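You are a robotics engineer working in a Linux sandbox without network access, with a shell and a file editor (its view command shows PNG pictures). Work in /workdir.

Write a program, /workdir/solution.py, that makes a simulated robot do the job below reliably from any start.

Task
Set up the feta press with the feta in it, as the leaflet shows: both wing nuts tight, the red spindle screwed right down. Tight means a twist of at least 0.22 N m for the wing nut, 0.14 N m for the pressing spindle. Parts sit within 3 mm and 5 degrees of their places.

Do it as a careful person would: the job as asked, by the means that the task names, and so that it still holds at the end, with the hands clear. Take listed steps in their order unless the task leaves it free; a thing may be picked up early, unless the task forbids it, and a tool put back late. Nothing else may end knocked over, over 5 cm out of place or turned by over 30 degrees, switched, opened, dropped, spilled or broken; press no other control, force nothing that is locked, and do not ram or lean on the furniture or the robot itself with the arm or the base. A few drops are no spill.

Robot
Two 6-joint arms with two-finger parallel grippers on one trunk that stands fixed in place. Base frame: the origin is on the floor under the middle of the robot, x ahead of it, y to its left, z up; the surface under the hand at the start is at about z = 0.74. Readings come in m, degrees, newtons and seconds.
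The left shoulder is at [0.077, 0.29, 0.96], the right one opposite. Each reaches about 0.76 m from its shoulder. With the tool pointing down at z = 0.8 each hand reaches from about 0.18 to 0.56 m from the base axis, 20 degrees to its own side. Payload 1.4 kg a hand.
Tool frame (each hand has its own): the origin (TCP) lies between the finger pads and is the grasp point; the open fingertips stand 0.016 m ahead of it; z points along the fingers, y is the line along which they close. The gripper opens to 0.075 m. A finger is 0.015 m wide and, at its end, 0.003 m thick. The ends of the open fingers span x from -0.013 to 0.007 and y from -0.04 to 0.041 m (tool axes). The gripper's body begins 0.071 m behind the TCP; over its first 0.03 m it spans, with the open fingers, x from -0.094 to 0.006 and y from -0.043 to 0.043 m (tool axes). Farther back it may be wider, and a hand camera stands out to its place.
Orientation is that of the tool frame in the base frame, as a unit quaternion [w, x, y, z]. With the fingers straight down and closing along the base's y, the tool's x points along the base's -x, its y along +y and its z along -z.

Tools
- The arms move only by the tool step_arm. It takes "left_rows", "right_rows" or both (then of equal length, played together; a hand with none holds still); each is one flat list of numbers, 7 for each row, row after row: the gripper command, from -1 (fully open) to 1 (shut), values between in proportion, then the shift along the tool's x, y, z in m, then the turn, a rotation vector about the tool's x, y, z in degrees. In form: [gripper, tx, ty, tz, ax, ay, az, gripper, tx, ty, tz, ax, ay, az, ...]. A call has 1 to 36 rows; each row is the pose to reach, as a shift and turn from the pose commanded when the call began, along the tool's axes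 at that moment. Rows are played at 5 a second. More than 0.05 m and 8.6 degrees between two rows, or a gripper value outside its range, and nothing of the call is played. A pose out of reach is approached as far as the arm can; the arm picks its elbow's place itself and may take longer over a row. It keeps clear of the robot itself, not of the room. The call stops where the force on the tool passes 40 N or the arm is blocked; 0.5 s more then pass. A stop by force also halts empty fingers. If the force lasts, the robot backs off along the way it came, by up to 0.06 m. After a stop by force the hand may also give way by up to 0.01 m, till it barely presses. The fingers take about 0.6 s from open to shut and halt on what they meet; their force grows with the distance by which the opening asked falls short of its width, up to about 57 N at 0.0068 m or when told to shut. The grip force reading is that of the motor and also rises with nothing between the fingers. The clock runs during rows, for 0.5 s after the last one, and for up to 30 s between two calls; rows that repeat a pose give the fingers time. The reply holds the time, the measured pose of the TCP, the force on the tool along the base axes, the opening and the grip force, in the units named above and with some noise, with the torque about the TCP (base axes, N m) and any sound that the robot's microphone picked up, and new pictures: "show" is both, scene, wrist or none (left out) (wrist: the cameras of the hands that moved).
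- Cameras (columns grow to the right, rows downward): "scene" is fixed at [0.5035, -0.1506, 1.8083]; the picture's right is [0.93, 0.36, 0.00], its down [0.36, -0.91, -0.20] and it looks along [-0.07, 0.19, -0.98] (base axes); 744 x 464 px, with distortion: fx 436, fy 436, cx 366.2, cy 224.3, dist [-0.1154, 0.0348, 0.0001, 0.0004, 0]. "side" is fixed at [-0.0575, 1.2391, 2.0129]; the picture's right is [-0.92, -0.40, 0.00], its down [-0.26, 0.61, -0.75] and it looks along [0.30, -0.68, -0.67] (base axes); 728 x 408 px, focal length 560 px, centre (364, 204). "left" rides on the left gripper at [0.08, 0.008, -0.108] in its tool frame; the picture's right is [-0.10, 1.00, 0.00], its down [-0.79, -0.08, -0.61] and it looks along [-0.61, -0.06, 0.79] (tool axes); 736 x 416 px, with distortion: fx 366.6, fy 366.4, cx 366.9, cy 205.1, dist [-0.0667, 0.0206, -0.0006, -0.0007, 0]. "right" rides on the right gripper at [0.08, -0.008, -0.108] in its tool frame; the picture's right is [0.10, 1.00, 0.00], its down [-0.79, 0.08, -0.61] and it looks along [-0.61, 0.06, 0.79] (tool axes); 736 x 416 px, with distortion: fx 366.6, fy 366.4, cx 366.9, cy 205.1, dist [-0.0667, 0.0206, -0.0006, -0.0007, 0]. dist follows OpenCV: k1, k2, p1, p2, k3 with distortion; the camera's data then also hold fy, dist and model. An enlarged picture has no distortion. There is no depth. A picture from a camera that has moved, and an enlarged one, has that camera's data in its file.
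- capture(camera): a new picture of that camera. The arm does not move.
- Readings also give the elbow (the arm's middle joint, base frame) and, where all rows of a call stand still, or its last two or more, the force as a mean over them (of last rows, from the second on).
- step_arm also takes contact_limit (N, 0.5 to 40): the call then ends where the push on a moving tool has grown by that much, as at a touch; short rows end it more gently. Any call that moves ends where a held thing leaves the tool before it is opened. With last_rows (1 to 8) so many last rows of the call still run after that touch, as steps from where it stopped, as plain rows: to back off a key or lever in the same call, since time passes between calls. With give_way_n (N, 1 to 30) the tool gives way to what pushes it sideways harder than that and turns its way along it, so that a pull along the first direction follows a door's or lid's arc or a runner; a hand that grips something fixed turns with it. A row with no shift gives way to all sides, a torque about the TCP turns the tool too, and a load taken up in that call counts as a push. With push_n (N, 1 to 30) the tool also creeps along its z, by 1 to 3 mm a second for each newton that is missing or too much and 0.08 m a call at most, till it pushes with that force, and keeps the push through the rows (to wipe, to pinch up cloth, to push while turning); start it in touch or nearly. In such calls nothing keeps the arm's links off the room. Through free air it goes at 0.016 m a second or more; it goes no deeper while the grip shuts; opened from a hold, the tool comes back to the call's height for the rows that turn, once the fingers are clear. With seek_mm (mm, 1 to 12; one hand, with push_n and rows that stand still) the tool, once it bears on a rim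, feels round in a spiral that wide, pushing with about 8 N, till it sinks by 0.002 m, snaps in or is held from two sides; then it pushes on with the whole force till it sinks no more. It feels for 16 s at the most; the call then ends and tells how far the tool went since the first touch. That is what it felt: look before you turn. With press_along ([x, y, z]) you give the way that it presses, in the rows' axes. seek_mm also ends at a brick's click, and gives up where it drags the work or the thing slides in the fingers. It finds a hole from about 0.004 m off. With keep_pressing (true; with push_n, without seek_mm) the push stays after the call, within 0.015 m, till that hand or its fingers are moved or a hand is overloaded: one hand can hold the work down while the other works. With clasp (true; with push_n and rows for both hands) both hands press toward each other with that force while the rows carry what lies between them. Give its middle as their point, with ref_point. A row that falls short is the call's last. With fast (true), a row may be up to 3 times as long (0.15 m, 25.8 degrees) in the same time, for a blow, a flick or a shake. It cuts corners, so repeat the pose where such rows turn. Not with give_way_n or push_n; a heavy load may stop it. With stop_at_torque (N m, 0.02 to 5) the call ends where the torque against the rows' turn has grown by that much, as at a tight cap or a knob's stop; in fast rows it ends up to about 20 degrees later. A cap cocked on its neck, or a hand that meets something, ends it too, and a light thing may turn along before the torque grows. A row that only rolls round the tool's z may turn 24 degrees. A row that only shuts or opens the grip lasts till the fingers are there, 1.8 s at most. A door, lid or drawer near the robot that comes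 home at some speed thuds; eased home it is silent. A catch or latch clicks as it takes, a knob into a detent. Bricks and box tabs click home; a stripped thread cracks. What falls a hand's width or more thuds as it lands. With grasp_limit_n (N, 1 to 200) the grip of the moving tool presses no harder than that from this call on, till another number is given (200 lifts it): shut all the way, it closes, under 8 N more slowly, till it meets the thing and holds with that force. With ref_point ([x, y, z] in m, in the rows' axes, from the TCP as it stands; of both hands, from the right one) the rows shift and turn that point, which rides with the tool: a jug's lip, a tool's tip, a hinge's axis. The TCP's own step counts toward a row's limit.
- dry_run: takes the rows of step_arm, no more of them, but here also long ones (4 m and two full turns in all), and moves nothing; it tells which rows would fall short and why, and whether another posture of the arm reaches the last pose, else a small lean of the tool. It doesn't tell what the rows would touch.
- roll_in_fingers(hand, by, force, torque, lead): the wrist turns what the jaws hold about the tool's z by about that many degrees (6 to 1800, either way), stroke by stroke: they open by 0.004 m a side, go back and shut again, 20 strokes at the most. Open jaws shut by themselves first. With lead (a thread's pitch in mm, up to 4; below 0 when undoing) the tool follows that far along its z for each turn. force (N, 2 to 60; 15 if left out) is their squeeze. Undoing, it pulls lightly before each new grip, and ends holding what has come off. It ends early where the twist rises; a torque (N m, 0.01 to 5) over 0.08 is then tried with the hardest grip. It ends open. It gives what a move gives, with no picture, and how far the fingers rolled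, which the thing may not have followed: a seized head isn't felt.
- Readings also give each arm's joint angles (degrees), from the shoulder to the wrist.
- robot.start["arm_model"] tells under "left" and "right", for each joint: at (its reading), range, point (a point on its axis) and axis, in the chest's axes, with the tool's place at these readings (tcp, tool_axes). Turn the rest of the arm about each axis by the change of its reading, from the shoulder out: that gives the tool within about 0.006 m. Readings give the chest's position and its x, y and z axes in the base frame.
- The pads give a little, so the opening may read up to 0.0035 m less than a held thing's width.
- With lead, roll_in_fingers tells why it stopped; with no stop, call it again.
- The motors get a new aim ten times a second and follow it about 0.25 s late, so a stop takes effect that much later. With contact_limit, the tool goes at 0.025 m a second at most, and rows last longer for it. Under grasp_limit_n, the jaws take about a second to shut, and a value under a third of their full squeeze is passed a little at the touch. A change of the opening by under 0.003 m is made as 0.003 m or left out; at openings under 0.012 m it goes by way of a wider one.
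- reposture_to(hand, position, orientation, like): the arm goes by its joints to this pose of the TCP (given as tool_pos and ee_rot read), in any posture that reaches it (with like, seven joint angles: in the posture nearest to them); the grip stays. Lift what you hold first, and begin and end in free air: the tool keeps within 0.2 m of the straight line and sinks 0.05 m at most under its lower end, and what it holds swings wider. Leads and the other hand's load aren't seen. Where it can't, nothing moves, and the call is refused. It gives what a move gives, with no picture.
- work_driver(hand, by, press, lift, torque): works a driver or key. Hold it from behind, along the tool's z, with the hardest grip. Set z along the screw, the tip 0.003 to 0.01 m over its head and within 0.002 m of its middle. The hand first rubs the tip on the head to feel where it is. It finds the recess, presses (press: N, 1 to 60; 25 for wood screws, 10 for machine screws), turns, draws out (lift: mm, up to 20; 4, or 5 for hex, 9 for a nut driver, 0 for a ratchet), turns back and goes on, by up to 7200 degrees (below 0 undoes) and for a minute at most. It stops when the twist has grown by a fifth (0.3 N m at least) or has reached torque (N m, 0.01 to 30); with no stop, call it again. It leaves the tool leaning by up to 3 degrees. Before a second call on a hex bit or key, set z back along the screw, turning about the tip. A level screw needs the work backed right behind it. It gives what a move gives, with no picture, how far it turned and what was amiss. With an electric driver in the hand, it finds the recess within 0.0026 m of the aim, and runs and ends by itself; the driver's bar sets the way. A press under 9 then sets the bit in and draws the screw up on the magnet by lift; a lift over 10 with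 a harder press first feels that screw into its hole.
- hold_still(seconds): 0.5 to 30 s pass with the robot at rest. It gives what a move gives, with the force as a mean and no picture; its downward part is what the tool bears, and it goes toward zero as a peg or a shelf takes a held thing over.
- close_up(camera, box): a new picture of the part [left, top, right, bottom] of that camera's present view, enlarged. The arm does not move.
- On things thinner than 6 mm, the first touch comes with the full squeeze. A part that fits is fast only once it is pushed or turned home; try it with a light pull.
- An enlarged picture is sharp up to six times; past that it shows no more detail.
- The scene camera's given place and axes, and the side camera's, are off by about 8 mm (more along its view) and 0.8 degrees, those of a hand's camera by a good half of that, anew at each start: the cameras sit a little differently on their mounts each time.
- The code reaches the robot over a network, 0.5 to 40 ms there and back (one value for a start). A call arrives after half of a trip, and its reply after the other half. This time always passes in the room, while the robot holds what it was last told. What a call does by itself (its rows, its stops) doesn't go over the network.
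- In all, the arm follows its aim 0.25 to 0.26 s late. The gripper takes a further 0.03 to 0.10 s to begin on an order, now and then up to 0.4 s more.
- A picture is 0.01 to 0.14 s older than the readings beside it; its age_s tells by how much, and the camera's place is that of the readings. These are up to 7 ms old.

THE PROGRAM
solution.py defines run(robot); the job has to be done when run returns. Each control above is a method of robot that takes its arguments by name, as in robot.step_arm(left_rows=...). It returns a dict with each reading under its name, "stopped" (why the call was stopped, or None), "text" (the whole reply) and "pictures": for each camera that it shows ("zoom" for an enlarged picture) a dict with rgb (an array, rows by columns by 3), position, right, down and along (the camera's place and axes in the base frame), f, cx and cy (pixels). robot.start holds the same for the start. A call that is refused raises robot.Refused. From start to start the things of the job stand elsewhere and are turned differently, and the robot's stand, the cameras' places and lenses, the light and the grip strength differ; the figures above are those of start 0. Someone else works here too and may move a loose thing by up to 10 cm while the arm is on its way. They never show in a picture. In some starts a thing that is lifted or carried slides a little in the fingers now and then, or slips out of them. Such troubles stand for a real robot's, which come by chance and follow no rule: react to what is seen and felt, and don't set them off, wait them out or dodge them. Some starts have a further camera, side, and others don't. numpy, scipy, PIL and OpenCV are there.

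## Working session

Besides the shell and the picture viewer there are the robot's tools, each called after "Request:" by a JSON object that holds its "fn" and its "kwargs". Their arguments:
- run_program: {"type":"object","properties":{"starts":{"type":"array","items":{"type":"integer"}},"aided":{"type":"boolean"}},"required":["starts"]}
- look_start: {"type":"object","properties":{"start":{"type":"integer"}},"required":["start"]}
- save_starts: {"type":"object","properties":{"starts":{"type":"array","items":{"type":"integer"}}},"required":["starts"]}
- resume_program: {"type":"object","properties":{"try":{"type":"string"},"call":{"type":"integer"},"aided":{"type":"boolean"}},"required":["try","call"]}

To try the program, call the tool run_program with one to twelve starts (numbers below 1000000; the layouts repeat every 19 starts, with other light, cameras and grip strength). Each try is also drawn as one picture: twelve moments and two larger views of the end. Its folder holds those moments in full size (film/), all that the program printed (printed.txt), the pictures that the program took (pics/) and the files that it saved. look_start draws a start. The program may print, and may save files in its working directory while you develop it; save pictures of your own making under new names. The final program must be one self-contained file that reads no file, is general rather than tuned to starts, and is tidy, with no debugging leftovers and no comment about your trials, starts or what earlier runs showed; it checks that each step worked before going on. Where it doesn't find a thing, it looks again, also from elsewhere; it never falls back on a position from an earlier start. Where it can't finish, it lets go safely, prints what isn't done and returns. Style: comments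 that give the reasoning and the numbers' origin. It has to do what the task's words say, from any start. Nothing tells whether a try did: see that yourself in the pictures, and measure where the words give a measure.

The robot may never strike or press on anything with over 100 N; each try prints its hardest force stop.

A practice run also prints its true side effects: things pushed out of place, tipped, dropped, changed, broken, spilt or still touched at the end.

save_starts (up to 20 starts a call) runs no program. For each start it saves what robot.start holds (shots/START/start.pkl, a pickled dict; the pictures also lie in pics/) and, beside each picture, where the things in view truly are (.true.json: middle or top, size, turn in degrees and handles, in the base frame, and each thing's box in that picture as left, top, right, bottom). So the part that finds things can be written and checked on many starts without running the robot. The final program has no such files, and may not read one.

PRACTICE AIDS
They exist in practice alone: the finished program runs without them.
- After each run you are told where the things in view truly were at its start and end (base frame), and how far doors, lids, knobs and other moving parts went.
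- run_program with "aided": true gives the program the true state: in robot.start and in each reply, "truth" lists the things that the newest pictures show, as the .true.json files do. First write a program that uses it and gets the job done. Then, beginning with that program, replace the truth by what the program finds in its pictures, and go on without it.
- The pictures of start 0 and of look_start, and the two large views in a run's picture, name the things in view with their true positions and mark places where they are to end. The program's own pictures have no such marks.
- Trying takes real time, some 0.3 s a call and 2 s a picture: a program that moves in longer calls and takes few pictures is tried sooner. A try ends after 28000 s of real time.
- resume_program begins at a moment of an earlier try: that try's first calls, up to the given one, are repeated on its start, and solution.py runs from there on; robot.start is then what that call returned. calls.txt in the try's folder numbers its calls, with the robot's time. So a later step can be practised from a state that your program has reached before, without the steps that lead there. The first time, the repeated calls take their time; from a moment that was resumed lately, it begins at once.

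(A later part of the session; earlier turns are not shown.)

```bash
cd /workdir; cat dev/src/p70*.py
```

```text
# --------------------------------------------------------------------------------------
# Moving and looking
# --------------------------------------------------------------------------------------
class Trouble(Exception):
    """A step didn't work out as planned; it is worth another try."""


class Lost(Trouble):
    """A thing isn't where it was believed to be."""

    def __init__(self, thing, why="isn't where it was"):
        super().__init__(f"the {thing.kind} {why}")
        self.thing = thing


class Blocked(Trouble):
    """The arm has met something where there should be nothing."""


STRIDE, SWING = 0.04, 7.5 * DEG  # the most for one row: a little under what step_arm allows
SHORT = "a row fell short"  # which ends a call without counting as a stop
# Out of the scene camera's way; with a load, still over the table.
PARKED = {hand: joints(hand, pose((0.1, 0.55 * s, 1.0), rot(Z, 80 * s) @ DOWN)) for hand, s in zip(HANDS, (1, -1))}
ASIDE = {hand: joints(hand, pose((0.4, 0.42 * s, 0.95), rot(Z, 30 * s) @ DOWN)) for hand, s in zip(HANDS, (1, -1))}
LANDMARKS = ("base", "green board", "tray", "drain", "mould", "feta", "plate", "tube", "bar", "spindle")
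# By how much a thing on the table may have moved: hardly, or noticeably.
STILL, NUDGED, PUSHED = spread(0, 0), spread((0.7, 0.7, 0.05), (0.03, 0.03, 0.5)), spread((10, 10, 0.5), (0.5, 0.5, 12))
SCREWED = spread((0.3, 0.3, 2), (0.5, 0.5, 15))  # a part on its thread may not have followed the fingers


def rows_apart(A, B):
    d = gap(A, B)
    return max(np.linalg.norm(d[:3]) / STRIDE, np.linalg.norm(d[3:]) / SWING)


class Rig:
    def __init__(self, robot):
        self.robot, self.world = robot, World(robot.start)
        self.arms = list(self.world.arms.values())
        self.lenses = {hand: Picture(robot.start["pictures"][hand]) for hand in HANDS}

    def call(self, control, **arguments):
        try:
            reply = getattr(self.robot, control)(**arguments)
        except self.robot.Refused as refusal:
            raise Trouble(f"{control} was refused: {refusal}") from refusal
        for arm in self.arms:
            if arm.hand + "_tool_pos" in reply:
                arm.note(reply)
        return reply

    def play(self, arm, readings, **options):
        """Leads the tool through poses, given as they should read; tells whether it was stopped. The rows
        count from the reading, not from the last command: what the arm trails by then cancels, and a stop
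        leaves nothing to track."""
        while True:
            rows, last, turn = [], arm.read, np.zeros(3)
            while readings and len(rows) < 36 * 7:
                n = max(int(np.ceil(rows_apart(last, readings[0]) / (3 if options.get("fast") else 1) - 0.05)), 1)
                last = nudge(last, gap(last, readings[0]) / n)
                readings = readings[n == 1:]
                step = inv(arm.read) @ last
                short = rotvec(step[:3, :3]) / DEG
                turn = min(short, short - 360 * unit(short), key=lambda v: np.linalg.norm(v - turn))  # on past 180 degrees
                rows += [arm.grip, *step[:3, 3], *turn]
            arm.asked = last
            stopped = self.call("step_arm", **{arm.hand + "_rows": [float(v) for v in rows]}, **options)["stopped"]
            if arm.held and (arm.width < max(0.3 * arm.pinch, arm.pinch - 7 * MM) or "left the tool" in (stopped or "")):
                raise Lost(arm.held, "has slipped")
            if not stopped and rows_apart(arm.read, last) > 0.7:
                self.call("hold_still", seconds=1)  # it may still be moving, and a picture would then mislead
                return SHORT
            if stopped or not readings:
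                return stopped

    def move(self, arm, T, **options):
        """In a straight line to the true pose T."""
        return self.play(arm, [forward(arm.hand, arm.aim(T))[0]] * 2, **options)

    def back_off(self, arm):
        """Draws the open fingers back along themselves; at the end of its reach, the tool leans as it goes."""
        self.move(arm, attainable(arm.hand, moved(arm.T, back=BACK_OFF), arm.aims))

    def steer(self, arm, T, within=MM):
        """To T in free air. Friction leaves the tool off at random, by some 0.7 mm sideways and 1 mm in
        height, so it is tried again while it is off by more than within, or twice that in height."""
        for k in range(4):
            if self.move(arm, T) not in (None, SHORT) or (k and np.linalg.norm(gap(arm.T, T)[:3]) > 8 * MM):
                raise Blocked("the arm was stopped on its way")
            if np.linalg.norm(gap(arm.T, T) * [1, 1, 0.5, 0.04, 0.04, 0.04]) < within:
                break

    def feel(self, arm, T, limit):
        """To T or to a touch; tells whether it touched. Friction may feign a touch, but a true one stops a second try as well."""
        for k in range(6):
            before = arm.T
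            if not self.move(arm, T, contact_limit=limit):
                return False
            if k and np.linalg.norm(gap(before, arm.T)[:3]) < 2 * MM:
                break
        return True

    def jaws(self, arm, width, **options):
        arm.grip = float(np.clip(1 - 2 * width / OPEN, -1, 1))
        self.play(arm, [arm.read], **options)

    def route(self, arm, goal):
        """Tool readings on the way to the joint readings goal: up, across by the joints, and down again, no
        higher than it takes to keep 15 mm clear. An empty hand also keeps above the rods' height, in case
        something has been moved; a load is carried low, in case it slips."""
        def climb(q, level):
            T = forward(arm.hand, q)[0]
            ups = np.linspace(0, max(level - T[2, 3], 0), 6)[1:]
            low, high = np.minimum(LOWEST, q), np.maximum(HIGHEST, q)
            tools = [attainable(arm.hand, shifted(T, up * Z), functools.partial(joints, arm.hand)) if up else T for up in ups]
            return [q, *joints(arm.hand, np.array(tools), low[2]).clip(low, high)]

        load = apply(arm.held.local, arm.held.shape.cloud) if arm.held else np.zeros((1, 3))
        far = np.linalg.norm(forward(arm.hand, goal)[0][:3, 3] - arm.read[:3, 3]) > 0.08
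        relief, bent, best = Relief(self.world), arm.bent(goal), None
        for level, draw_in in itertools.product(np.arange(0.91 if far and not arm.held else 0.79, 1.12, 0.03), (0, 25)):
            rise, fall = climb(arm.q, level), climb(goal, level)[::-1]
            halfway = ((rise[-1] + fall[0]) / 2 + draw_in * np.array([0, -1, 0.5, 0, 0, 0])).clip(LOWEST, HIGHEST)
            corners = rise + [halfway] + fall
            path = [q for a, b in zip(corners, corners[1:]) for q in np.linspace(a, b, int(np.abs(b - a).max() / 2.5) + 2)[1:]]
            chains = [forward(arm.hand, q + bent) for q in path]
            tools = np.array([shifted(chain[0], arm.errors[12:15]) for chain in chains])
            wrists = np.array([chain[1][3:5] for chain in chains]) - 45 * MM * Z
            lack = np.max([relief.gripper_lack(tools, arm.width, level=2), relief.lack(wrists, 2),
                           relief.lack(load @ tools[:, :3, :3].transpose(0, 2, 1) + tools[:, None, :3, 3], 2)], 0)
            lengths = np.linalg.norm(np.diff(tools[:, :3, 3], axis=0), axis=1)
            sideways = np.linalg.norm(np.diff(tools[:, :2], axis=0) * [0.1, 0.1, 0.1, 1], axis=(1, 2))
            risk = float(np.maximum(lack[1:] + 6 * MM, 0) @ sideways)
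            cost = lengths.sum() + 1e4 * risk
            if best is None or cost < best[0]:
                best = cost, path, (rise[-1], fall[0])
            if not risk:
                break
        _, path, corners = best
        readings, last = [], arm.read
        poses = [forward(arm.hand, q)[0] for q in path]
        for q, T, following in zip(path, poses, poses[1:] + [None]):
            at_corner = any(np.allclose(q, corner) for corner in corners) and rows_apart(last, T) > 0.05
            if following is None or at_corner or rows_apart(last, following) > 1:
                readings += [T] * (1 + at_corner)  # the arm trails, and would cut the corner
                last = T
        return readings + [last]

    def fly(self, arm, goal):
        for _ in range(3):
            stopped = self.play(arm, self.route(arm, goal))
            if not stopped:
                break
            if stopped != SHORT:
                raise Blocked("the arm was stopped on its way")

    def park(self, arm):
        goal = (ASIDE if arm.held else PARKED)[arm.hand]
        if np.abs(arm.q - goal).max() > 10:
            self.fly(arm, goal)

    def travel(self, arm, T):
        """To the true pose T, or as near to it as the arm gets at that height. One arm works at a time."""
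        self.park(self.arms[arm is self.arms[0]])
        reading = forward(arm.hand, arm.aim(attainable(arm.hand, T, arm.aims)))[0]
        self.fly(arm, joints(arm.hand, reading, LOWEST[2]).clip(LOWEST, HIGHEST))

    def measure(self, thing, picture, camera, *slacks, mover=None, within=None):
        """Fits the thing in the picture. True: seen and taken in. False: not there. None: out of sight.
        slacks: by how much it, or the mover that it rides on, may have moved, likeliest first; a later one
        has to fit clearly better. within: narrows the search."""
        world, mover, best = self.world, mover or thing, None
        blockers, lever = world.blockers(thing, camera), about(thing.T[:3, 3] - mover.T[:3, 3])
        for k, slack in enumerate(slacks or [STILL]):
            cov = 2 * (world.doubt(thing, camera) + lever @ slack @ lever.T)  # wide, since the filter tends to be too sure
            if within is not None:
                cov = np.linalg.inv(np.linalg.inv(cov) + np.linalg.inv(within))
            fit = Fit(picture, camera.T, thing.shape, thing.T, cov, blockers)
            if not fit.in_view:
                return None
            merit = fit.support + 0.4 * min(fit.tint, 0.75) - (0.05 + 3 / len(fit.sight.edge)) * k  # few edges are easily fitted by chance
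            if convincing(thing.kind, fit, 0.06 if k else -0.06, 0.35) and not world.is_twin(thing, fit.T) and (best is None or merit > best[0]):
                best = merit, fit, slack
        if best is None:
            return False
        world.loosen(mover, best[2])
        world.accept(thing, camera, best[1])
        return True

    def snap(self, arm):
        return Picture(self.call("capture", camera=arm.hand)["pictures"][arm.hand])

    def enlarged(self, picture, camera, points, most=4):
        """A close-up of the part of the picture that shows these points."""
        u = picture.project(apply(inv(camera.T), points))
        low, high = u.min(0) - 25, u.max(0) + 25
        size = picture.size * np.clip(((high - low) / picture.size).max(), 1 / most, 1)
        corner = np.clip((low + high - size) / 2, 0, picture.size - size)
        box = [int(v) for v in np.r_[corner, corner + size]]
        return Picture(self.call("close_up", camera=camera.kind, box=box)["pictures"]["zoom"])

    def share(self, thing, picture, camera):
        """How much of a thing's edges the picture should show."""
        return Sight(picture, camera.T, thing.shape, thing.T, self.world.blockers(thing, camera)).share

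    def get_bearings(self, arm, picture, skip=None):
        """Measures whatever large things the picture shows and the filter isn't sure of, largest first."""
        for thing in sorted(self.world.all(*LANDMARKS), key=lambda t: LANDMARKS.index(t.kind)):
            unsure = np.trace(self.world.doubt(thing, arm.camera)[:3, :3]) > (1.5 * MM) ** 2
            if unsure and thing not in (skip, arm.held) and np.linalg.norm(thing.T[:3, 3] - arm.T[:3, 3]) < 0.4:
                if self.share(thing, picture, arm.camera) > 0.45:
                    self.measure(thing, picture, arm.camera)

    def witnesses(self, picture, camera, skip=None):
        """The base and what shows clearly on it, each with how well the picture should show it, best first.
        The tray is see-through, and the mould hides most of the drain plate and of what is put into it."""
        group = self.world.group(self.world.base)
        kinds = "base", "mould" if any(t.kind == "mould" for t in group) else "drain", "tube", "bar", "spindle"
        worths = [(self.share(t, picture, camera) * np.sqrt(t.shape.radius / group[0].shape.radius), t) for t in group if t.kind in kinds and t is not skip]
        return sorted(worths, key=lambda pair: -pair[0])

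    def check_press(self, picture, camera, skip=None):
        """Measures the base and what is on it. Whatever is seen first tells whether it has moved."""
        base, witnesses = self.world.base, self.witnesses(picture, camera, skip)
        for k, (worth, thing) in enumerate(witnesses[:3]):
            if worth > 0.1 and self.measure(thing, picture, camera, NUDGED, PUSHED, mover=base):
                for worth, other in witnesses[k + 1:]:
                    if worth > 0.07:
                        self.measure(other, picture, camera)
                return
        if witnesses[0][0] > 0.2:
            raise Lost(base)

    def lookout(self, arm, T):
        """A tool pose at the height of T and near it, from which the camera sees the press past the load."""
        now, relief, best = arm.T, Relief(self.world), (-np.inf, T)
        for aside in np.vstack([0 * Z, ring(0.06, 0, n=8), ring(0.12, 0, n=8)]):
            arm.T = attainable(arm.hand, shifted(T, aside), arm.aims)  # for a moment, to see what would hide what
            lack = max(relief.gripper_lack(arm.T[None], arm.width, level=2)[0], relief.lack(apply(arm.held.T, arm.held.shape.cloud), 2))
            if leeway(arm.aims(arm.T)) > 0 and lack < 0:
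                worth = min(self.witnesses(self.lenses[arm.hand], arm.camera)[0][0], 0.35) - np.linalg.norm(aside)
                best = max(best, (worth, arm.T), key=lambda pair: pair[0])
        arm.T = now
        return best[1]

    def viewpoint(self, arm, point, distance, roll=0):
        """A tool pose from which the hand's camera sees the point beyond its fingertips, from as nearly
        above as may be, with the wrist about at the given roll."""
        mount = arm.camera.local
        seen = apply(mount, distance * unit(np.array([0, -0.2, 1])))
        turns = [rot(Z, yaw) @ DOWN @ rot(Y, lean) for yaw in range(0, 360, 15) for lean in range(-45, 46, 15)]
        tools = np.array([pose(point - R @ seen, R) for R in turns])
        q, slant = arm.aims(tools), np.arccos(unit((tools @ mount)[:, :3, 3] - point)[:, 2]) / DEG
        cost = np.abs(q[:, 4]) / 60 + np.abs(q[:, 5] - roll) / 30 + (slant / 50) ** 2 + np.maximum(8 - leeway(q), 0)
        cost += 500 * np.maximum(Relief(self.world).gripper_lack(tools, arm.width, level=2) + 30 * MM, 0)
        return tools[cost.argmin()]


# --------------------------------------------------------------------------------------
# Surveying the table
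# --------------------------------------------------------------------------------------
LYING = spread((15, 15, 0.15), (0.08, 0.08, 5))  # a thing as first found
PERCHED = spread((0, 0, 3), (8, 8, 0))  # and beyond that, one that has fallen onto the press


def square_about(point, half):
    return point[0] - half, point[0] + half, point[1] - half, point[1] + half


class Surveyor(Rig):
    def calibrate(self, arm):
        """The fingers tell how the camera is mounted; the base, seen from two sides, how the arm errs."""
        world, base = self.world, self.world.base
        fingers = Thing(world, "jaws", np.eye(4), spread(0.15, 0.2), arm)
        for roll in (-35, 35):
            self.travel(arm, self.viewpoint(arm, apply(base.T, 30 * MM * Z), 0.32, roll))
            picture = self.snap(arm)
            fingers.shape = jaws_shape(arm.width)
            fit = Fit(picture, arm.camera.T, fingers.shape, fingers.T, world.doubt(fingers, arm.camera), [(RAIL, arm.T, MM)])
            if fit.support > 0.4:
                world.accept(fingers, arm.camera, fit)
            if not self.measure(base, picture, arm.camera):
                raise Lost(base)
            self.get_bearings(arm, picture)

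    def overview(self):
        """The table as the scene camera sees it with both arms aside: whole, and three times enlarged."""
        for arm in self.arms:
            self.park(arm)
        whole = Picture(self.call("capture", camera="scene")["pictures"]["scene"])
        x0, x1, y0, y1 = WORKPLACE
        grid = np.array(list(itertools.product(np.linspace(x0, x1, 12), np.linspace(y0, y1, 24), [TABLE + 0.02])))
        u = whole.project(apply(inv(self.world.scene.T), grid))
        size = whole.size // 3
        low, high = np.clip([u.min(0), u.max(0) - size], 0, whole.size - size)
        shots = []
        for corner in itertools.product(*[np.linspace(a, b, int((b - a) / (0.92 * s)) + 2).astype(int) for a, b, s in zip(low, high, size)]):
            if ((u > corner) & (u < corner + size)).all(1).any():
                shots.append(self.call("close_up", camera="scene", box=[int(v) for v in (*corner, *(corner + size))])["pictures"]["zoom"])
        return whole, mosaic(shots)

    def discover(self, thing, picture, camera, area=None, rests=None, on=None):
        """Puts a thing, with whatever rides on it, at the most convincing fit of its kind in the picture.
        on: what it has fallen onto, if that isn't the table."""
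        world, kind, before = self.world, thing.kind, (thing.T, list(self.world.things))
        group = world.group(thing)
        world.things = others = [t for t in world.things if t not in group]
        area = area or (max(WORKPLACE[0], world.edge - 0.02), *WORKPLACE[1:])
        for fit in scan(world, picture, camera, kind, area, rests, *([Relief(world).tops, PERCHED] if on else [])):
            extra = fluke(fit) + (0.09 if on else 0)  # the press is full of edges
            if group[1:] or (convincing(kind, fit, extra) and not world.is_twin(thing, fit.T)):
                T, doubt = (fit.T, PERCHED) if on else world.settle(kind, level(fit.T, kind))
                if group[1:] and T[:3, 0] @ before[0][:3, 0] < 0:  # the base looks the same from both ends
                    T = T @ pose(R=rot(Z, 180))
                world.reset(thing, T, LYING + doubt, on)
                world.things = others + group
                if self.measure(thing, picture, camera, STILL, spread(2, 6), within=spread(7, 12)):
                    return True
                world.things = others
        world.reset(thing, before[0], LYING)
        world.things = before[1]
        return False

    def look_for(self, thing, point):
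        """Looks for a thing round a point, with the camera of the hand on that side."""
        arm = self.world.arms["left" if point[1] > 0 else "right"]
        if arm.held:
            return False
        self.travel(arm, self.viewpoint(arm, np.r_[point[:2], TABLE], 0.36))
        picture = self.snap(arm)
        self.get_bearings(arm, picture)
        return self.discover(thing, picture, arm.camera, square_about(point, 0.16))

    def search(self, thing, near):
        """Looks near the point first, then all over the workplace."""
        places = np.array(list(itertools.product((0.3, 0.5), np.arange(-0.35, 0.6, 0.225), [TABLE]))) + max(self.world.edge - 0.2, 0) * X
        return any(self.look_for(thing, point) for point in [near, *sorted(places, key=lambda p: np.linalg.norm(p - near))])

    def take_stock(self, skip=None):
        """Checks on all loose things from above, and returns that picture. What isn't there is struck off."""
        world = self.world
        _, picture = self.overview()
        if skip is not world.base and skip in world.things:
            world.things.remove(skip)
        gone = [t for t in world.all("green board", *PINCHES)
                if t.parent is None and t is not skip and self.measure(t, picture, world.scene, STILL, PUSHED) is False]
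        world.things = [t for t in world.things if t not in gone or t is world.base]
        for thing in gone:
            self.discover(thing, picture, world.scene)
        return picture

    def fixture(self, kind, part):
        """Notes the peg, cradles or holder that a part hides as yet. What is learnt about its place goes for them too."""
        self.world.things.append(Thing(self.world, kind, np.eye(4), spread(0.5, 0.5), part))
        self.world.attach(self.world.things[-1], None, STILL)

    def survey(self):
        """Finds everything that the scene camera shows. Returns all parts, found or not."""
        world = self.world
        whole, picture = self.overview()
        world.things, sought = [], []

        def find(kind, area=None, where=picture):
            sought.append(Thing(world, kind, pose((0.4, 0, TABLE)), LYING))
            return sought[-1] if self.discover(sought[-1], where, world.scene, area, RESTS[kind][:1 if kind == "tube" else 2]) else None

        world.base = find("base") or sought[0]
        if not world.things and not self.search(world.base, world.base.T[:3, 3]):
            raise Trouble("the base isn't to be found")
        x, y = world.base.T[:2, 3]
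        world.edge = find_edge(whole, world.scene.T, x - 0.12) or x - 0.2
        find("leaflet", (x + 0.15, x + 0.45, y - 0.3, y + 0.3), whole)
        find("green board", (x - 0.15, x + 0.12, y - 0.5, y + 0.5))
        # The white board hardly stands out from the table, but the tubes on its pegs tell where it is:
        # these are 100 mm apart and 95 mm from its middle, on the side away from the base.
        board = Thing(world, "white board", np.eye(4), LYING)
        fits = [fit for fit in scan(world, picture, world.scene, "tube", WORKPLACE, RESTS["tube"][:1], lambda places: TABLE + BOARD)
                if convincing("tube", fit)]
        for a, b in itertools.combinations([fit.T[:3, 3] for fit in fits], 2):
            if abs(np.linalg.norm(a - b) - 0.1) < 8 * MM:
                out = unit(np.cross(a - b, Z)) * np.sign(np.cross(a - b, Z) @ (a - world.base.T[:3, 3]))
                board.local = pose(np.r_[((a + b) / 2 - 0.095 * out)[:2], TABLE], np.c_[out, np.cross(Z, out), Z])
                world.reset(board, board.local, spread((3, 3, 0.15), (0.08, 0.08, 1.5)))
                world.things.append(board)
                self.measure(board, picture, world.scene)
                break
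        else:
            find("white board", (x - 0.15, x + 0.12, y - 0.5, y + 0.5))
        for kind in ("bar", "drain", "mould", "plate", "tube", "tube", "spindle", "tray", "feta", "nut", "nut"):
            find(kind)
        for part in world.all("tube", "bar", "spindle"):
            if part.T[2, 2] > 0.9:
                self.fixture({"tube": "peg", "bar": "cradle", "spindle": "holder"}[part.kind], part)
            elif part.kind == "spindle":
                find("holder", square_about(part.T[:3, 3], 0.12))
        return [thing for thing in sought if thing.kind in PINCHES]
```

```bash
cd /workdir; cat dev/src/p60*.py; cat dev/src/p90*.py
```

```text
# --------------------------------------------------------------------------------------
# Room for the gripper: a map of heights, widened by three margins
# --------------------------------------------------------------------------------------
MARGINS = np.array([1.5, 4.5, 9]) * MM  # for fingertips, fingers and everything farther back


def probes_of(shape, spacing):
    """Points that leave no wider gap on the surface, so that no rod can pass between them."""
    points = np.vstack([shape.points, shape.cloud])
    kept, away = [], np.full(len(points), np.inf)
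    while away.max() > spacing:
        kept.append(away.argmax())
        away = np.minimum(away, np.linalg.norm(points - points[kept[-1]], axis=1))
    return points[kept]


FINGER_PROBES, PALM_PROBES = np.vstack([FINGERS[1].points[FINGERS[1].points[:, 2] > 0], probes_of(FINGERS[1], 7.5 * MM)]), probes_of(PALM, 11 * MM)
PROBES = np.vstack([FINGER_PROBES, FINGER_PROBES * [1, -1, 1], PALM_PROBES]).astype("f4")
PROBE_SIDE = np.repeat([1, -1, 0], [len(FINGER_PROBES), len(FINGER_PROBES), len(PALM_PROBES)]).astype("f4")
PROBE_LEVEL = np.digitize(-PROBES[:, 2], [5 * MM, 35 * MM])
# The robot's own shoulder beam, arm bases and mast.
TRUNK = Shape([(block((-76, 168), (-440, 440), (810, 852)), "black"), (cylinder(50, 850, 1500), "black")] +
              [(cylinder(65, 850, 1000, (60, y)), "black") for y in (-300, 300)], step=200)


class Relief:
    CORNER, CELL, CELLS = np.array([-0.05, -0.7]), 1.5 * MM, (700, 1000)

    def __init__(self, world, without=()):
        self.height = np.full(self.CELLS, TABLE, "f4")
        self.add(TRUNK, np.eye(4))
        for thing in world.things:
            if thing not in without and not isinstance(thing.parent, Arm):
                self.add(thing.shape, thing.T)
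        discs = [cv2.getStructuringElement(cv2.MORPH_ELLIPSE, (2 * round(m / self.CELL) + 1,) * 2) for m in MARGINS]
        self.widened = np.array([cv2.dilate(self.height, disc) + m for disc, m in zip(discs, MARGINS)], "f4")

    def add(self, shape, T):
        for corners, planes in zip(shape.corners, shape.planes):
            corners, normals = apply(T, corners), planes[:, :3] @ T[:3, :3].T
            cells = (corners[:, :2] - self.CORNER) / self.CELL
            low, high = np.clip([cells.min(0), cells.max(0) + 2], 0, self.CELLS).astype(int)
            if (high > low).all():
                inside = np.zeros(high - low, "u1")
                cv2.fillConvexPoly(inside, cv2.convexHull(np.round((cells - low)[:, ::-1] * 16).astype("i4")), 1, shift=4)
                x, y = (self.CORNER[k] + self.CELL * np.arange(low[k], high[k]) for k in (0, 1))
                top = np.full(high - low, corners[:, 2].max())
                for n, d in zip(normals, planes[:, 3] - normals @ T[:3, 3]):
                    if n[2] > 0.3:
                        top = np.minimum(top, -(d + n[0] * x[:, None] + n[1] * y) / n[2])
                part = self.height[low[0]:high[0], low[1]:high[1]]
                part[:] = np.where(inside, np.maximum(part, top), part)

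    def cells(self, points):
        at = np.clip(((points[..., :2] - self.CORNER.astype("f4")) / self.CELL + 0.5).astype("i4"), 0, np.array(self.CELLS, "i4") - 1)
        return at[..., 0] * self.CELLS[1] + at[..., 1]

    def tops(self, points):
        """The greatest height within 4.5 mm of each point."""
        return self.widened[1].take(self.cells(points)) - MARGINS[1]

    def lack(self, points, level):
        """How far the points (last axis but one) would have to rise to be clear; below zero they are."""
        return (self.widened.take(self.cells(points) + level * self.height.size) - points[..., 2]).max(-1)

    def gripper_lack(self, tools, widths, level=PROBE_LEVEL):
        tools = tools.astype("f4")
        points = PROBES @ tools[:, :3, :3].transpose(0, 2, 1) + tools[:, None, :3, 3]
        points += (np.reshape(widths, (-1, 1)).astype("f4") / 2 * PROBE_SIDE)[..., None] * tools[:, None, :3, 1]
        return self.lack(points, level)


# --------------------------------------------------------------------------------------
# Grasps
# --------------------------------------------------------------------------------------
def around(step=15):
    return [rot(Z, a) @ X for a in range(0, 180, step)]


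# For each kind: middle of the pinch (mm), closing axis, width (mm), how far the tips go past it (mm), cost.
PINCHES = {
    "base": [((x, 0, 45), axis, 8, 6, 0) for x in (-88, 88) for axis in around()],
    "tray": [((x, y, 12), Y, 2.6, 6, abs(x) / 50) for x in (-22, 0, 22) for y in (-46, 46)] +
            [((x, y, 12), X, 2.6, 6, 0.6 + abs(y) / 50) for x in (-68.6, 68.6) for y in (-24, 0, 24)],
    "drain": [((x, y, z), X, 7.9, 6, abs(y) / 20 + (z > 18) * 0.4) for x in (-60.5, 60.5) for y in (-5, 0, 5) for z in (17, 21)] +
             [((x, 0, 20), Y, 28, 6, 0) for x in (-60, 60)],
    "mould": [((0, 0, 44), Y, 66, 8, 0)] + [((0, y, 46), Y, 3.5, 8, 0.4) for y in (-31.2, 31.2)] +
             [((x, y, 46), X, 3.5, 8, 0.8 + abs(y) / 50) for x in (-53.7, 53.7) for y in (-14, 0, 14)],
    "feta": [((x, 0, 33), Y, 55, 5, abs(x) / 5) for x in (-22, 0, 22)],  # off its middle only if it is stuck aslant
    "plate": [((0, 0, 23), axis, 25.8, 6, 0) for axis in around()],
    "tube": [((0, 0, 75), axis, 17.8, 7, 0) for axis in around()] + [((0, 0, z), X, 17.8, 2.5, 0.5) for z in (75, 55)],
    # Squeezed across its diagonal, the bar can be reached by a leaning tool, though it sits less firmly.
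    # The lower fingertip then comes within 1 mm of the board, unless the pinch is shallower.
    "bar": [((x, 0, 9), rot(X, a) @ Y, 32 * np.cos(a * DEG) + 13.8 * np.sin(abs(a) * DEG), 6 + abs(a) / 8, abs(x) / 40 + abs(a) / 14)
            for x in (-28, -14, 0, 14, 28) for a in (-32, -24, -12, 0, 12, 24, 32)] +
           [((x, 0, 9), rot(X, a) @ Y, 34.8, 6.5, abs(x) / 40 + 3.5) for x in (-14, 0, 14) for a in (-24, 24)],
    # By its wing tips (aslant if it has rolled onto one of them), or by its hub.
    "nut": [((0, 0, 16.5), rot(Z, a) @ X, 41.6 - abs(a) / 18, 4, 0.2 + abs(a) / 18) for a in (-18, 0, 18)] + [((0, 0, 8), Y, 17, 5, 0)],
    "spindle": [((0, 0, 56), axis, 42.3, 7, 0) for axis in around(60) @ rot(Z, 30)] +
               [((0, 0, 56), axis, 47, 7, 0.4) for axis in around(60)] + [((0, 0, 31), axis, 10.8, 7, 0.3) for axis in around(30)],
}
SQUEEZE = {"feta": 7, "base": 20, "tray": 30, "mould": 30, "tube": 30}  # N, for what is soft, thin or only guided; else all there is
WIDE, NARROW = 14 * MM, 7 * MM  # by how much the jaws stand open beyond the pinch
BACK_OFF, LIFT, HOVER = 40 * MM, 26 * MM, 7 * MM  # LIFT clears the pegs, cradles and holder
REGRIP, CARRY = 1.5, 2  # the costs of putting a thing down on the way, and of a metre's detour; leaning the tool by 50 degrees costs 1


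def opened(width, by):
    """Under 12 mm the jaws would go by way of a wider opening."""
    return np.clip(width + by, 12.5 * MM, OPEN)


def clears(tool, opening, cloud, margin):
    """Whether the fingers keep the margin from all points, and the palm 5 mm."""
    return all(part.depth(apply(inv(where), cloud)).max() < -(5 * MM if part is PALM else margin) for part, where in gripper(tool, min(opening, OPEN)))


@functools.cache
def grasps_of(kind):
    """Tool poses in a thing's frame, each pinch from all sides and either way round; their widths and costs."""
    rows, cloud = [], SHAPES[kind].cloud
    for at, axis, width, past, cost in PINCHES[kind]:
        for y, lean in itertools.product((axis, -np.asarray(axis)), np.arange(-105, 106, 7.5 if kind == "nut" else 15)):
            z = rot(y, lean) @ unit(-Z + y * y[2])
            T = pose(np.array(at) * MM + (past - 16) * MM * z, np.c_[np.cross(y, z), y, z])
            if all(clears(T, width * MM + by, cloud, 0.8 * MM) for by in (NARROW / 2, WIDE)):
                rows.append((T, width * MM, cost))
    return [np.array(column) for column in zip(*rows)]


def moved(tools, up=0.0, back=0.0):
    tools = tools.copy()
    tools[..., :3, 3] -= back * tools[..., :3, 2]
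    tools[..., 2, 3] += up
    return tools


def strain(arm, tools, rise):
    """The cost of working at these tool poses, of backing off from them and of rising by rise. A camera
    that looks far from straight down sees little of what lies under the fingers."""
    room = np.min([leeway(arm.aims(T)) for T in (tools, moved(tools, up=rise), moved(tools, back=BACK_OFF))], 0)
    lean, gaze = (np.arccos(np.clip(-tools[..., 2, :3] @ way, -1, 1)) / DEG for way in (Z, arm.camera.local[:3, 2]))
    return np.where(room > 0, np.maximum(1 - room / 12, 0) ** 2 * 1.5 + (lean / 50) ** 2 + (np.maximum(gaze - 45, 0) / 35) ** 2, np.inf)


def way_in(relief, tools, openings):
    """By how much the gripper would have to rise to come clear along its own axis to each pose."""
    return np.max([relief.gripper_lack(moved(tools, back=back), openings) for back in (0, BACK_OFF / 2, BACK_OFF)], 0)


def take_costs(arm, relief, tools, widths, costs):
    """Adds to the costs that of taking hold at each tool pose."""
    costs = costs + strain(arm, tools, LIFT)
    k = np.flatnonzero(np.isfinite(costs))
    lack = way_in(relief, tools[k], opened(widths[k], NARROW))
    costs[k] += np.select([lack > MARGINS[0], lack > 0], [np.inf, 2.7])
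    k = k[lack <= 0]
    costs[k] += 0.7 * (way_in(relief, tools[k], opened(widths[k], WIDE)) > 0)
    return costs


def put_costs(arm, relief, tools, widths, costs, seat, spare=MARGINS[0]):
    """Adds to the costs that of letting go at each tool pose, or as far above it as the seat allows."""
    arrivals = [leeway(arm.aims(leant(arm.hand, moved(tools, up=seat.clear), lean))) > 0 for lean in (0, 8, 16)]
    costs = costs + strain(arm, tools, seat.entry + 2 * HOVER) + np.select(arrivals, [0, 0.3, 1], np.inf)
    k = np.flatnonzero(np.isfinite(costs))
    lack = way_in(relief, tools[k], opened(widths[k], NARROW)).clip(0)
    costs[k] += np.where(lack <= seat.fall + spare, lack / 0.02 + 2 * (lack > seat.fall), np.inf)
    return costs


class Seat:
    """Where a thing is to be let go on another (None: in the room). entry: how far above that it meets
    what guides it; fall: from how far above that it may be let go if the fingers lack room; within:
    how far off to the side it may end; suits: adds costs for the grasps that won't do; ends: where it
    comes to rest, if it is let go tipped."""

    def __init__(self, on, local, entry=0.0, fall=0.0, within=np.inf, suits=None, ends=None):
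        self.on, self.local, self.entry, self.fall, self.within, self.suits = on, local, entry, fall, within, suits
        self.ends = local if ends is None else ends

    @property
    def T(self):
        return self.local if self.on is None else self.on.T @ self.local

    @property
    def clear(self):
        """How high above the seat a load arrives: on the press, over its rods, in case it has been moved."""
        return max(self.entry + 25 * MM, TABLE + ROD_TOP + 12 * MM - self.T[2, 3] if self.on else 0)


def free_seats(world, relief, thing, near, count):
    """Level places on and between the boards where a thing can be put down for a new grip; more of them
    near the points near, and turned as it is now. A nut rights itself from a tip of up to 44 degrees."""
    rng, shape, kind = np.random.default_rng(), thing.shape, thing.kind
    boards = np.array([board.T[:2, 3] for board in world.all("green board", "white board")] or [near[0][:2]])
    low, high = boards.min(0) - (0.17, 0.12), boards.max(0) + (0.17, 0.12)
    low[0] = max(low[0], world.edge + 0.03)
    ways = [(rest, 0) for rest, _ in RESTS[kind][:1]] + [(UPRIGHT, tip) for tip in ([-24, -12, 12, 24] if kind == "nut" else [])]
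    seats = []
    for _ in range(40 * count):
        at = near[rng.integers(len(near))][:2] + rng.normal(size=2) * rng.uniform(0.04, 0.2)
        (rest, tip), turn = ways[rng.integers(len(ways))], rot(Z, yaw_of(thing.T) + rng.choice([20, 180]) * rng.normal())
        points = np.r_[at, 0] + (shape.cloud - shape.middle) @ (turn @ rest).T
        heights = relief.height.take(relief.cells(np.vstack([points + 10 * MM * way for way in (X, -X, Y, -Y)])))
        if np.ptp(heights) < 2 * MM and heights[0] < TABLE + 1.5 * BOARD and ((points[:, :2] > low) & (points[:, :2] < high)).all():
            rests = pose(np.r_[at, heights.mean() - points[:, 2].min()] - turn @ rest @ shape.middle, turn @ rest)
            edge = pose(-np.sign(tip) * HUB * Y)
            frail = kind in ("feta", "tube") or (kind == "nut" and rest is UPRIGHT)  # would dent or topple
            fall = 2 if frail else 15 if kind == "bar" else 8  # mm; a slanting finger ends 12 mm below the bar
            seats.append(Seat(None, rests @ edge @ pose(R=rot(X, tip)) @ inv(edge), fall=fall * MM, ends=rests))
            if len(seats) == count:
                break
    return seats


def next_leg(world, thing, seats, known=()):
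    """The arm, grasp and seat of the first leg of the best way to bring a thing to one of the seats.
    Where one grip can't do it well, the way leads over one or two places on the table, new or known."""
    arms, (grasps, widths, own) = list(world.arms.values()), grasps_of(thing.kind)
    relief, holder = Relief(world, [thing]), thing.parent if thing.parent in arms else None
    for tried in thing.tried:  # what has failed once may well fail again
        own = own + 0.6 * (np.linalg.norm((grasps - tried)[:, :3, 2:] * [1, 30], axis=(1, 2)) < 0.4) * (np.abs(grasps[:, :3, 1] @ tried[:3, 1]) > 0.93)
    if holder:
        grasps, widths, own = np.vstack([grasps, [inv(thing.local)]]), np.r_[widths, holder.width], np.r_[own, np.inf]

    def taking(T, among):
        return np.array([take_costs(arm, relief, T @ grasps, widths, np.where(ok, own, np.inf)) for arm, ok in zip(arms, among)])

    def putting(seat, among):
        return np.array([put_costs(arm, relief, seat.T @ grasps, widths, np.where(ok, 0.0, np.inf) + (seat.suits(arm, seat, grasps) if seat.suits else 0), seat)
                         for arm, ok in zip(arms, among)])

    def detour(place):
        start, stop, end = thing.T[:2, 3], place.T[:2, 3], seats[0].T[:2, 3]
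        return np.linalg.norm(stop - start) + np.linalg.norm(end - stop) - np.linalg.norm(end - start)

    every = np.ones((2, len(grasps)), bool)
    first, last = taking(thing.T, every & (not holder)), np.array([putting(seat, every) for seat in seats])
    if holder:
        first[arms.index(holder), -1] = 0
    totals, stops = first + last, list(seats)
    for twice in (False, True):
        if totals.min() < (2 * REGRIP + 5 if twice else REGRIP + 1.5):
            break
        places = free_seats(world, relief, thing, [thing.T[:3, 3], seats[0].T[:3, 3]], 300) + list(known)
        if not places:
            break
        down = np.array([putting(place, twice | np.isfinite(first)) + REGRIP + CARRY * detour(place) for place in places])
        up = np.array([taking(place.ends, twice | np.isfinite(last).any(0)) for place in places])
        onward = (up + last.min(0)).min((1, 2))
        if twice:
            onward = (up + (down + onward[:, None, None]).min(0)).min((1, 2))
        totals, stops = np.concatenate([totals, first + down + onward[:, None, None]]), stops + places
    if not np.isfinite(totals.min()):
        return None
    stop, arm, k = np.unravel_index(totals.argmin(), totals.shape)
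    return arms[arm], grasps[k], widths[k], stops[stop]


# --------------------------------------------------------------------------------------
# The job
# --------------------------------------------------------------------------------------
# In the leaflet's order. For each kind, in mm: what guides it, its height on that, how far above that
# its guides begin, from how high it may be let go, and how far off the base's middle it may end.
STACK = {"tray": ("base", 25, 5.7, 2, 2.3), "drain": ("base", 28, 14.6, 5, 2), "mould": ("base", 34, 21.5, 2, 2),
         "feta": ("mould", 0, 55, 36, 12), "plate": ("mould", 40.3, 14.7, 2, 3), "tube": ("base", 25, 109, 10, 3), "bar": ("base", 111, 23, 3, 3)}


STEPS_OF_LEAFLET = [("tray", 0), ("drain", 0), ("mould", 0), ("feta", 0), ("plate", 0), ("tube", 1), ("tube", -1), ("bar", 0),
                    ("nut", 1), ("nut", -1), ("spindle", 0)]  # with the side, for what goes on a rod


class Job(Fitter):
    def __init__(self, robot):
        super().__init__(robot)
        self.undone, self.loose = list(STEPS_OF_LEAFLET), []

    def seats_for(self, thing, side):
        guide, *sizes = STACK[thing.kind]
        height, entry, fall, within = np.array(sizes) * MM
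        return [Seat(self.world.all(guide)[0], pose((side * ROD_X, 0, height), rot(Z, yaw)), entry, fall, within)
                for yaw in range(0, 360, 30 if side else 180)]

    def bed(self, thing, seat):
        """Notes that what sits in its seat is level and at that seat's height, which pictures tell least well."""
        off = gap(seat.T, thing.T) * [1, 1, 0, 0, 0, 1] * (thing.kind not in ("feta", "tube"))
        self.world.reset(thing, nudge(seat.T, off), spread((0.6, 0.6, 0.3), (0.2, 0.2, 0.5)), self.world.base)

    def stack(self, thing, side):
        seats = self.seats_for(thing, side)
        seat = next((seat for seat in seats if thing.parent is self.world.base and sits(thing, seat)), None)
        if seat is None:
            arm, seat = self.fetch(thing, seats)
            self.insert(arm, seat)
            self.release(arm, seat)
        if not sits(thing, seat):
            aside, above, turn = misfit(thing, seat)
            raise Trouble(f"the {thing.kind} sits {aside / MM:.1f} mm aside, {above / MM:.1f} mm high and {turn:.1f} degrees askew")
        self.bed(thing, seat)

    def mount(self, thing, side):
        if thing not in self.world.things:
            self.find_again(thing)
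        self.bring_within_reach()
        if thing.kind in STACK:
            return self.stack(thing, side)
        if not on_thread(thing):
            self.start_thread(thing, side)
        self.screw_down(thing, side)

    def centre_mould(self):
        """The feta and the plate may have pushed the mould aside on their way in, and with their own play in it
        would then be 3 mm off. They follow it back."""
        mould = self.world.all("mould")[0]
        seat = min(self.seats_for(mould, 0), key=lambda seat: stray(mould, seat.T))

        def astray():
            return misfit(mould, seat)[0] > 1.3 * MM

        for _ in range(3):
            leg = (astray() or isinstance(mould.parent, Arm)) and next_leg(self.world, mould, [seat])
            if not leg:
                break
            arm, grasp, width, _ = leg
            if not arm.held:
                self.stir(mould)
                self.look_over_press(arm)
                if not astray():
                    break
                self.take(arm, mould, grasp, width, lift=3 * MM)
            for beyond in (1.2 * MM * unit(gap(mould.T, seat.T)[:3] * [1, 1, 0]), 0 * Z):  # what it drags along trails by its play
                self.steer(arm, shifted(seat.T @ inv(mould.local), beyond + 1.5 * MM * Z), 0.5 * MM)
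            self.release(arm, seat)
            self.bed(mould, seat)

    def over_press(self, thing):
        """Whether this is a part that is believed to be on the base."""
        base = self.world.base
        at = apply(inv(base.T) @ thing.T, thing.shape.middle)
        return thing is not base and thing in self.world.things and (np.abs(at[:2]) < base.shape.points.max(0)[:2]).all()

    def find_on_press(self, thing, arm):
        """Looks from two sides whether the thing is on the press: dropped into its place, where it was believed
        to be, or anywhere."""
        world, base, (kind, side) = self.world, self.world.base, self.undone[0]
        guesses = [(inv(base.T) @ thing.T, spread(10, 12))] * int(self.over_press(thing))
        if guesses and thing.kind == kind in STACK:
            seat = min(self.seats_for(thing, side), key=lambda seat: stray(thing, seat.T))
            guesses.insert(0, (inv(base.T) @ seat.T, spread(6, 14 if kind == "feta" else 3)))
        for roll in (-60, 60):
            picture = self.look_over_press(arm, roll, thing)
            for guess, slack in guesses:
                world.reset(thing, base.T @ guess, spread(1, 2), base)
                if self.look_at(arm, thing, STILL, slack, picture=picture):
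                    return True
            if self.discover(thing, picture, arm.camera, square_about(base.T[:3, 3], 0.14), on=base):
                return True
        return False

    def find_again(self, thing, wary=False):
        """Finds a lost thing. What has moved it may have moved others as well. wary: the scene camera may have
        mistaken something for it, so only a close look counts."""
        world, base, near = self.world, self.world.base, thing.T[:3, 3]
        arms = sorted((arm for arm in self.arms if not arm.held), key=lambda arm: np.linalg.norm(HIP[arm.hand] - base.T[:3, 3]))
        if self.over_press(thing) and self.find_on_press(thing, arms.pop(0)):
            return
        picture = self.take_stock(thing)
        if (not wary and self.discover(thing, picture, world.scene)) or self.look_for(thing, near):
            return
        if thing is not base and (any(self.find_on_press(thing, arm) for arm in arms)
                                  or (not wary and self.discover(thing, picture, world.scene, square_about(base.T[:3, 3], 0.14), on=base))):
            return
        if not self.search(thing, near):
            raise Lost(thing, "isn't to be found")

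    def recover(self, trouble, again):
        """again: whether the last tries have failed too; then a load is put down, to be taken anew."""
        lost = getattr(trouble, "thing", None)
        for arm in self.arms:
            if arm.held and (arm.held is lost or again):
                self.shed(arm)
        if isinstance(trouble, Blocked):
            self.take_stock()
        if lost:
            self.find_again(lost, again)

    def persist(self, step, *arguments, tries=15):
        """Runs a step till it works, putting right between the tries what can be put right."""
        trouble = None
        for k in range(tries):
            try:
                if trouble:
                    self.recover(trouble, k % 3 == 0)
                return step(*arguments)
            except Trouble as error:
                print(f"A hitch: {error}.")
                trouble = error
        raise trouble

    def prepare(self):
        self.loose = [thing for thing in self.persist(self.survey, tries=2) if thing is not self.world.base]
        for arm in self.arms:
            self.persist(self.calibrate, arm)
        for thing in self.loose:  # what hasn't been seen yet may stand in the fingers' way
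            if thing not in self.world.things:
                self.persist(self.search, thing, thing.T[:3, 3])
        for spindle in self.world.all("spindle"):
            if not self.world.all("holder"):
                self.persist(self.look_for, Thing(self.world, "holder", spindle.T, LYING), spindle.T[:3, 3])

    def assemble(self):
        while self.undone:
            kind, side = self.undone[0]
            thing = max((t for t in self.loose if t.kind == kind), key=lambda t: t in self.world.things)
            self.persist(self.mount, thing, side)
            if kind == "plate":
                self.persist(self.centre_mould)
            self.loose.remove(thing)
            self.undone.pop(0)

    def stand_clear(self):
        for arm in self.arms:
            if arm.held:
                self.shed(arm)
        for arm in self.arms:
            self.park(arm)


def run(robot):
    job = Job(robot)
    try:
        job.prepare()
        job.assemble()
        print("The press is set up.")
    except Trouble as trouble:
        print(f"Stopped, since {trouble}. Not done: {', '.join(kind for kind, _ in job.undone)}.")
    try:
        job.persist(job.stand_clear, tries=3)
    except Trouble as trouble:
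        print(f"The hands may not be clear, since {trouble}.")
```

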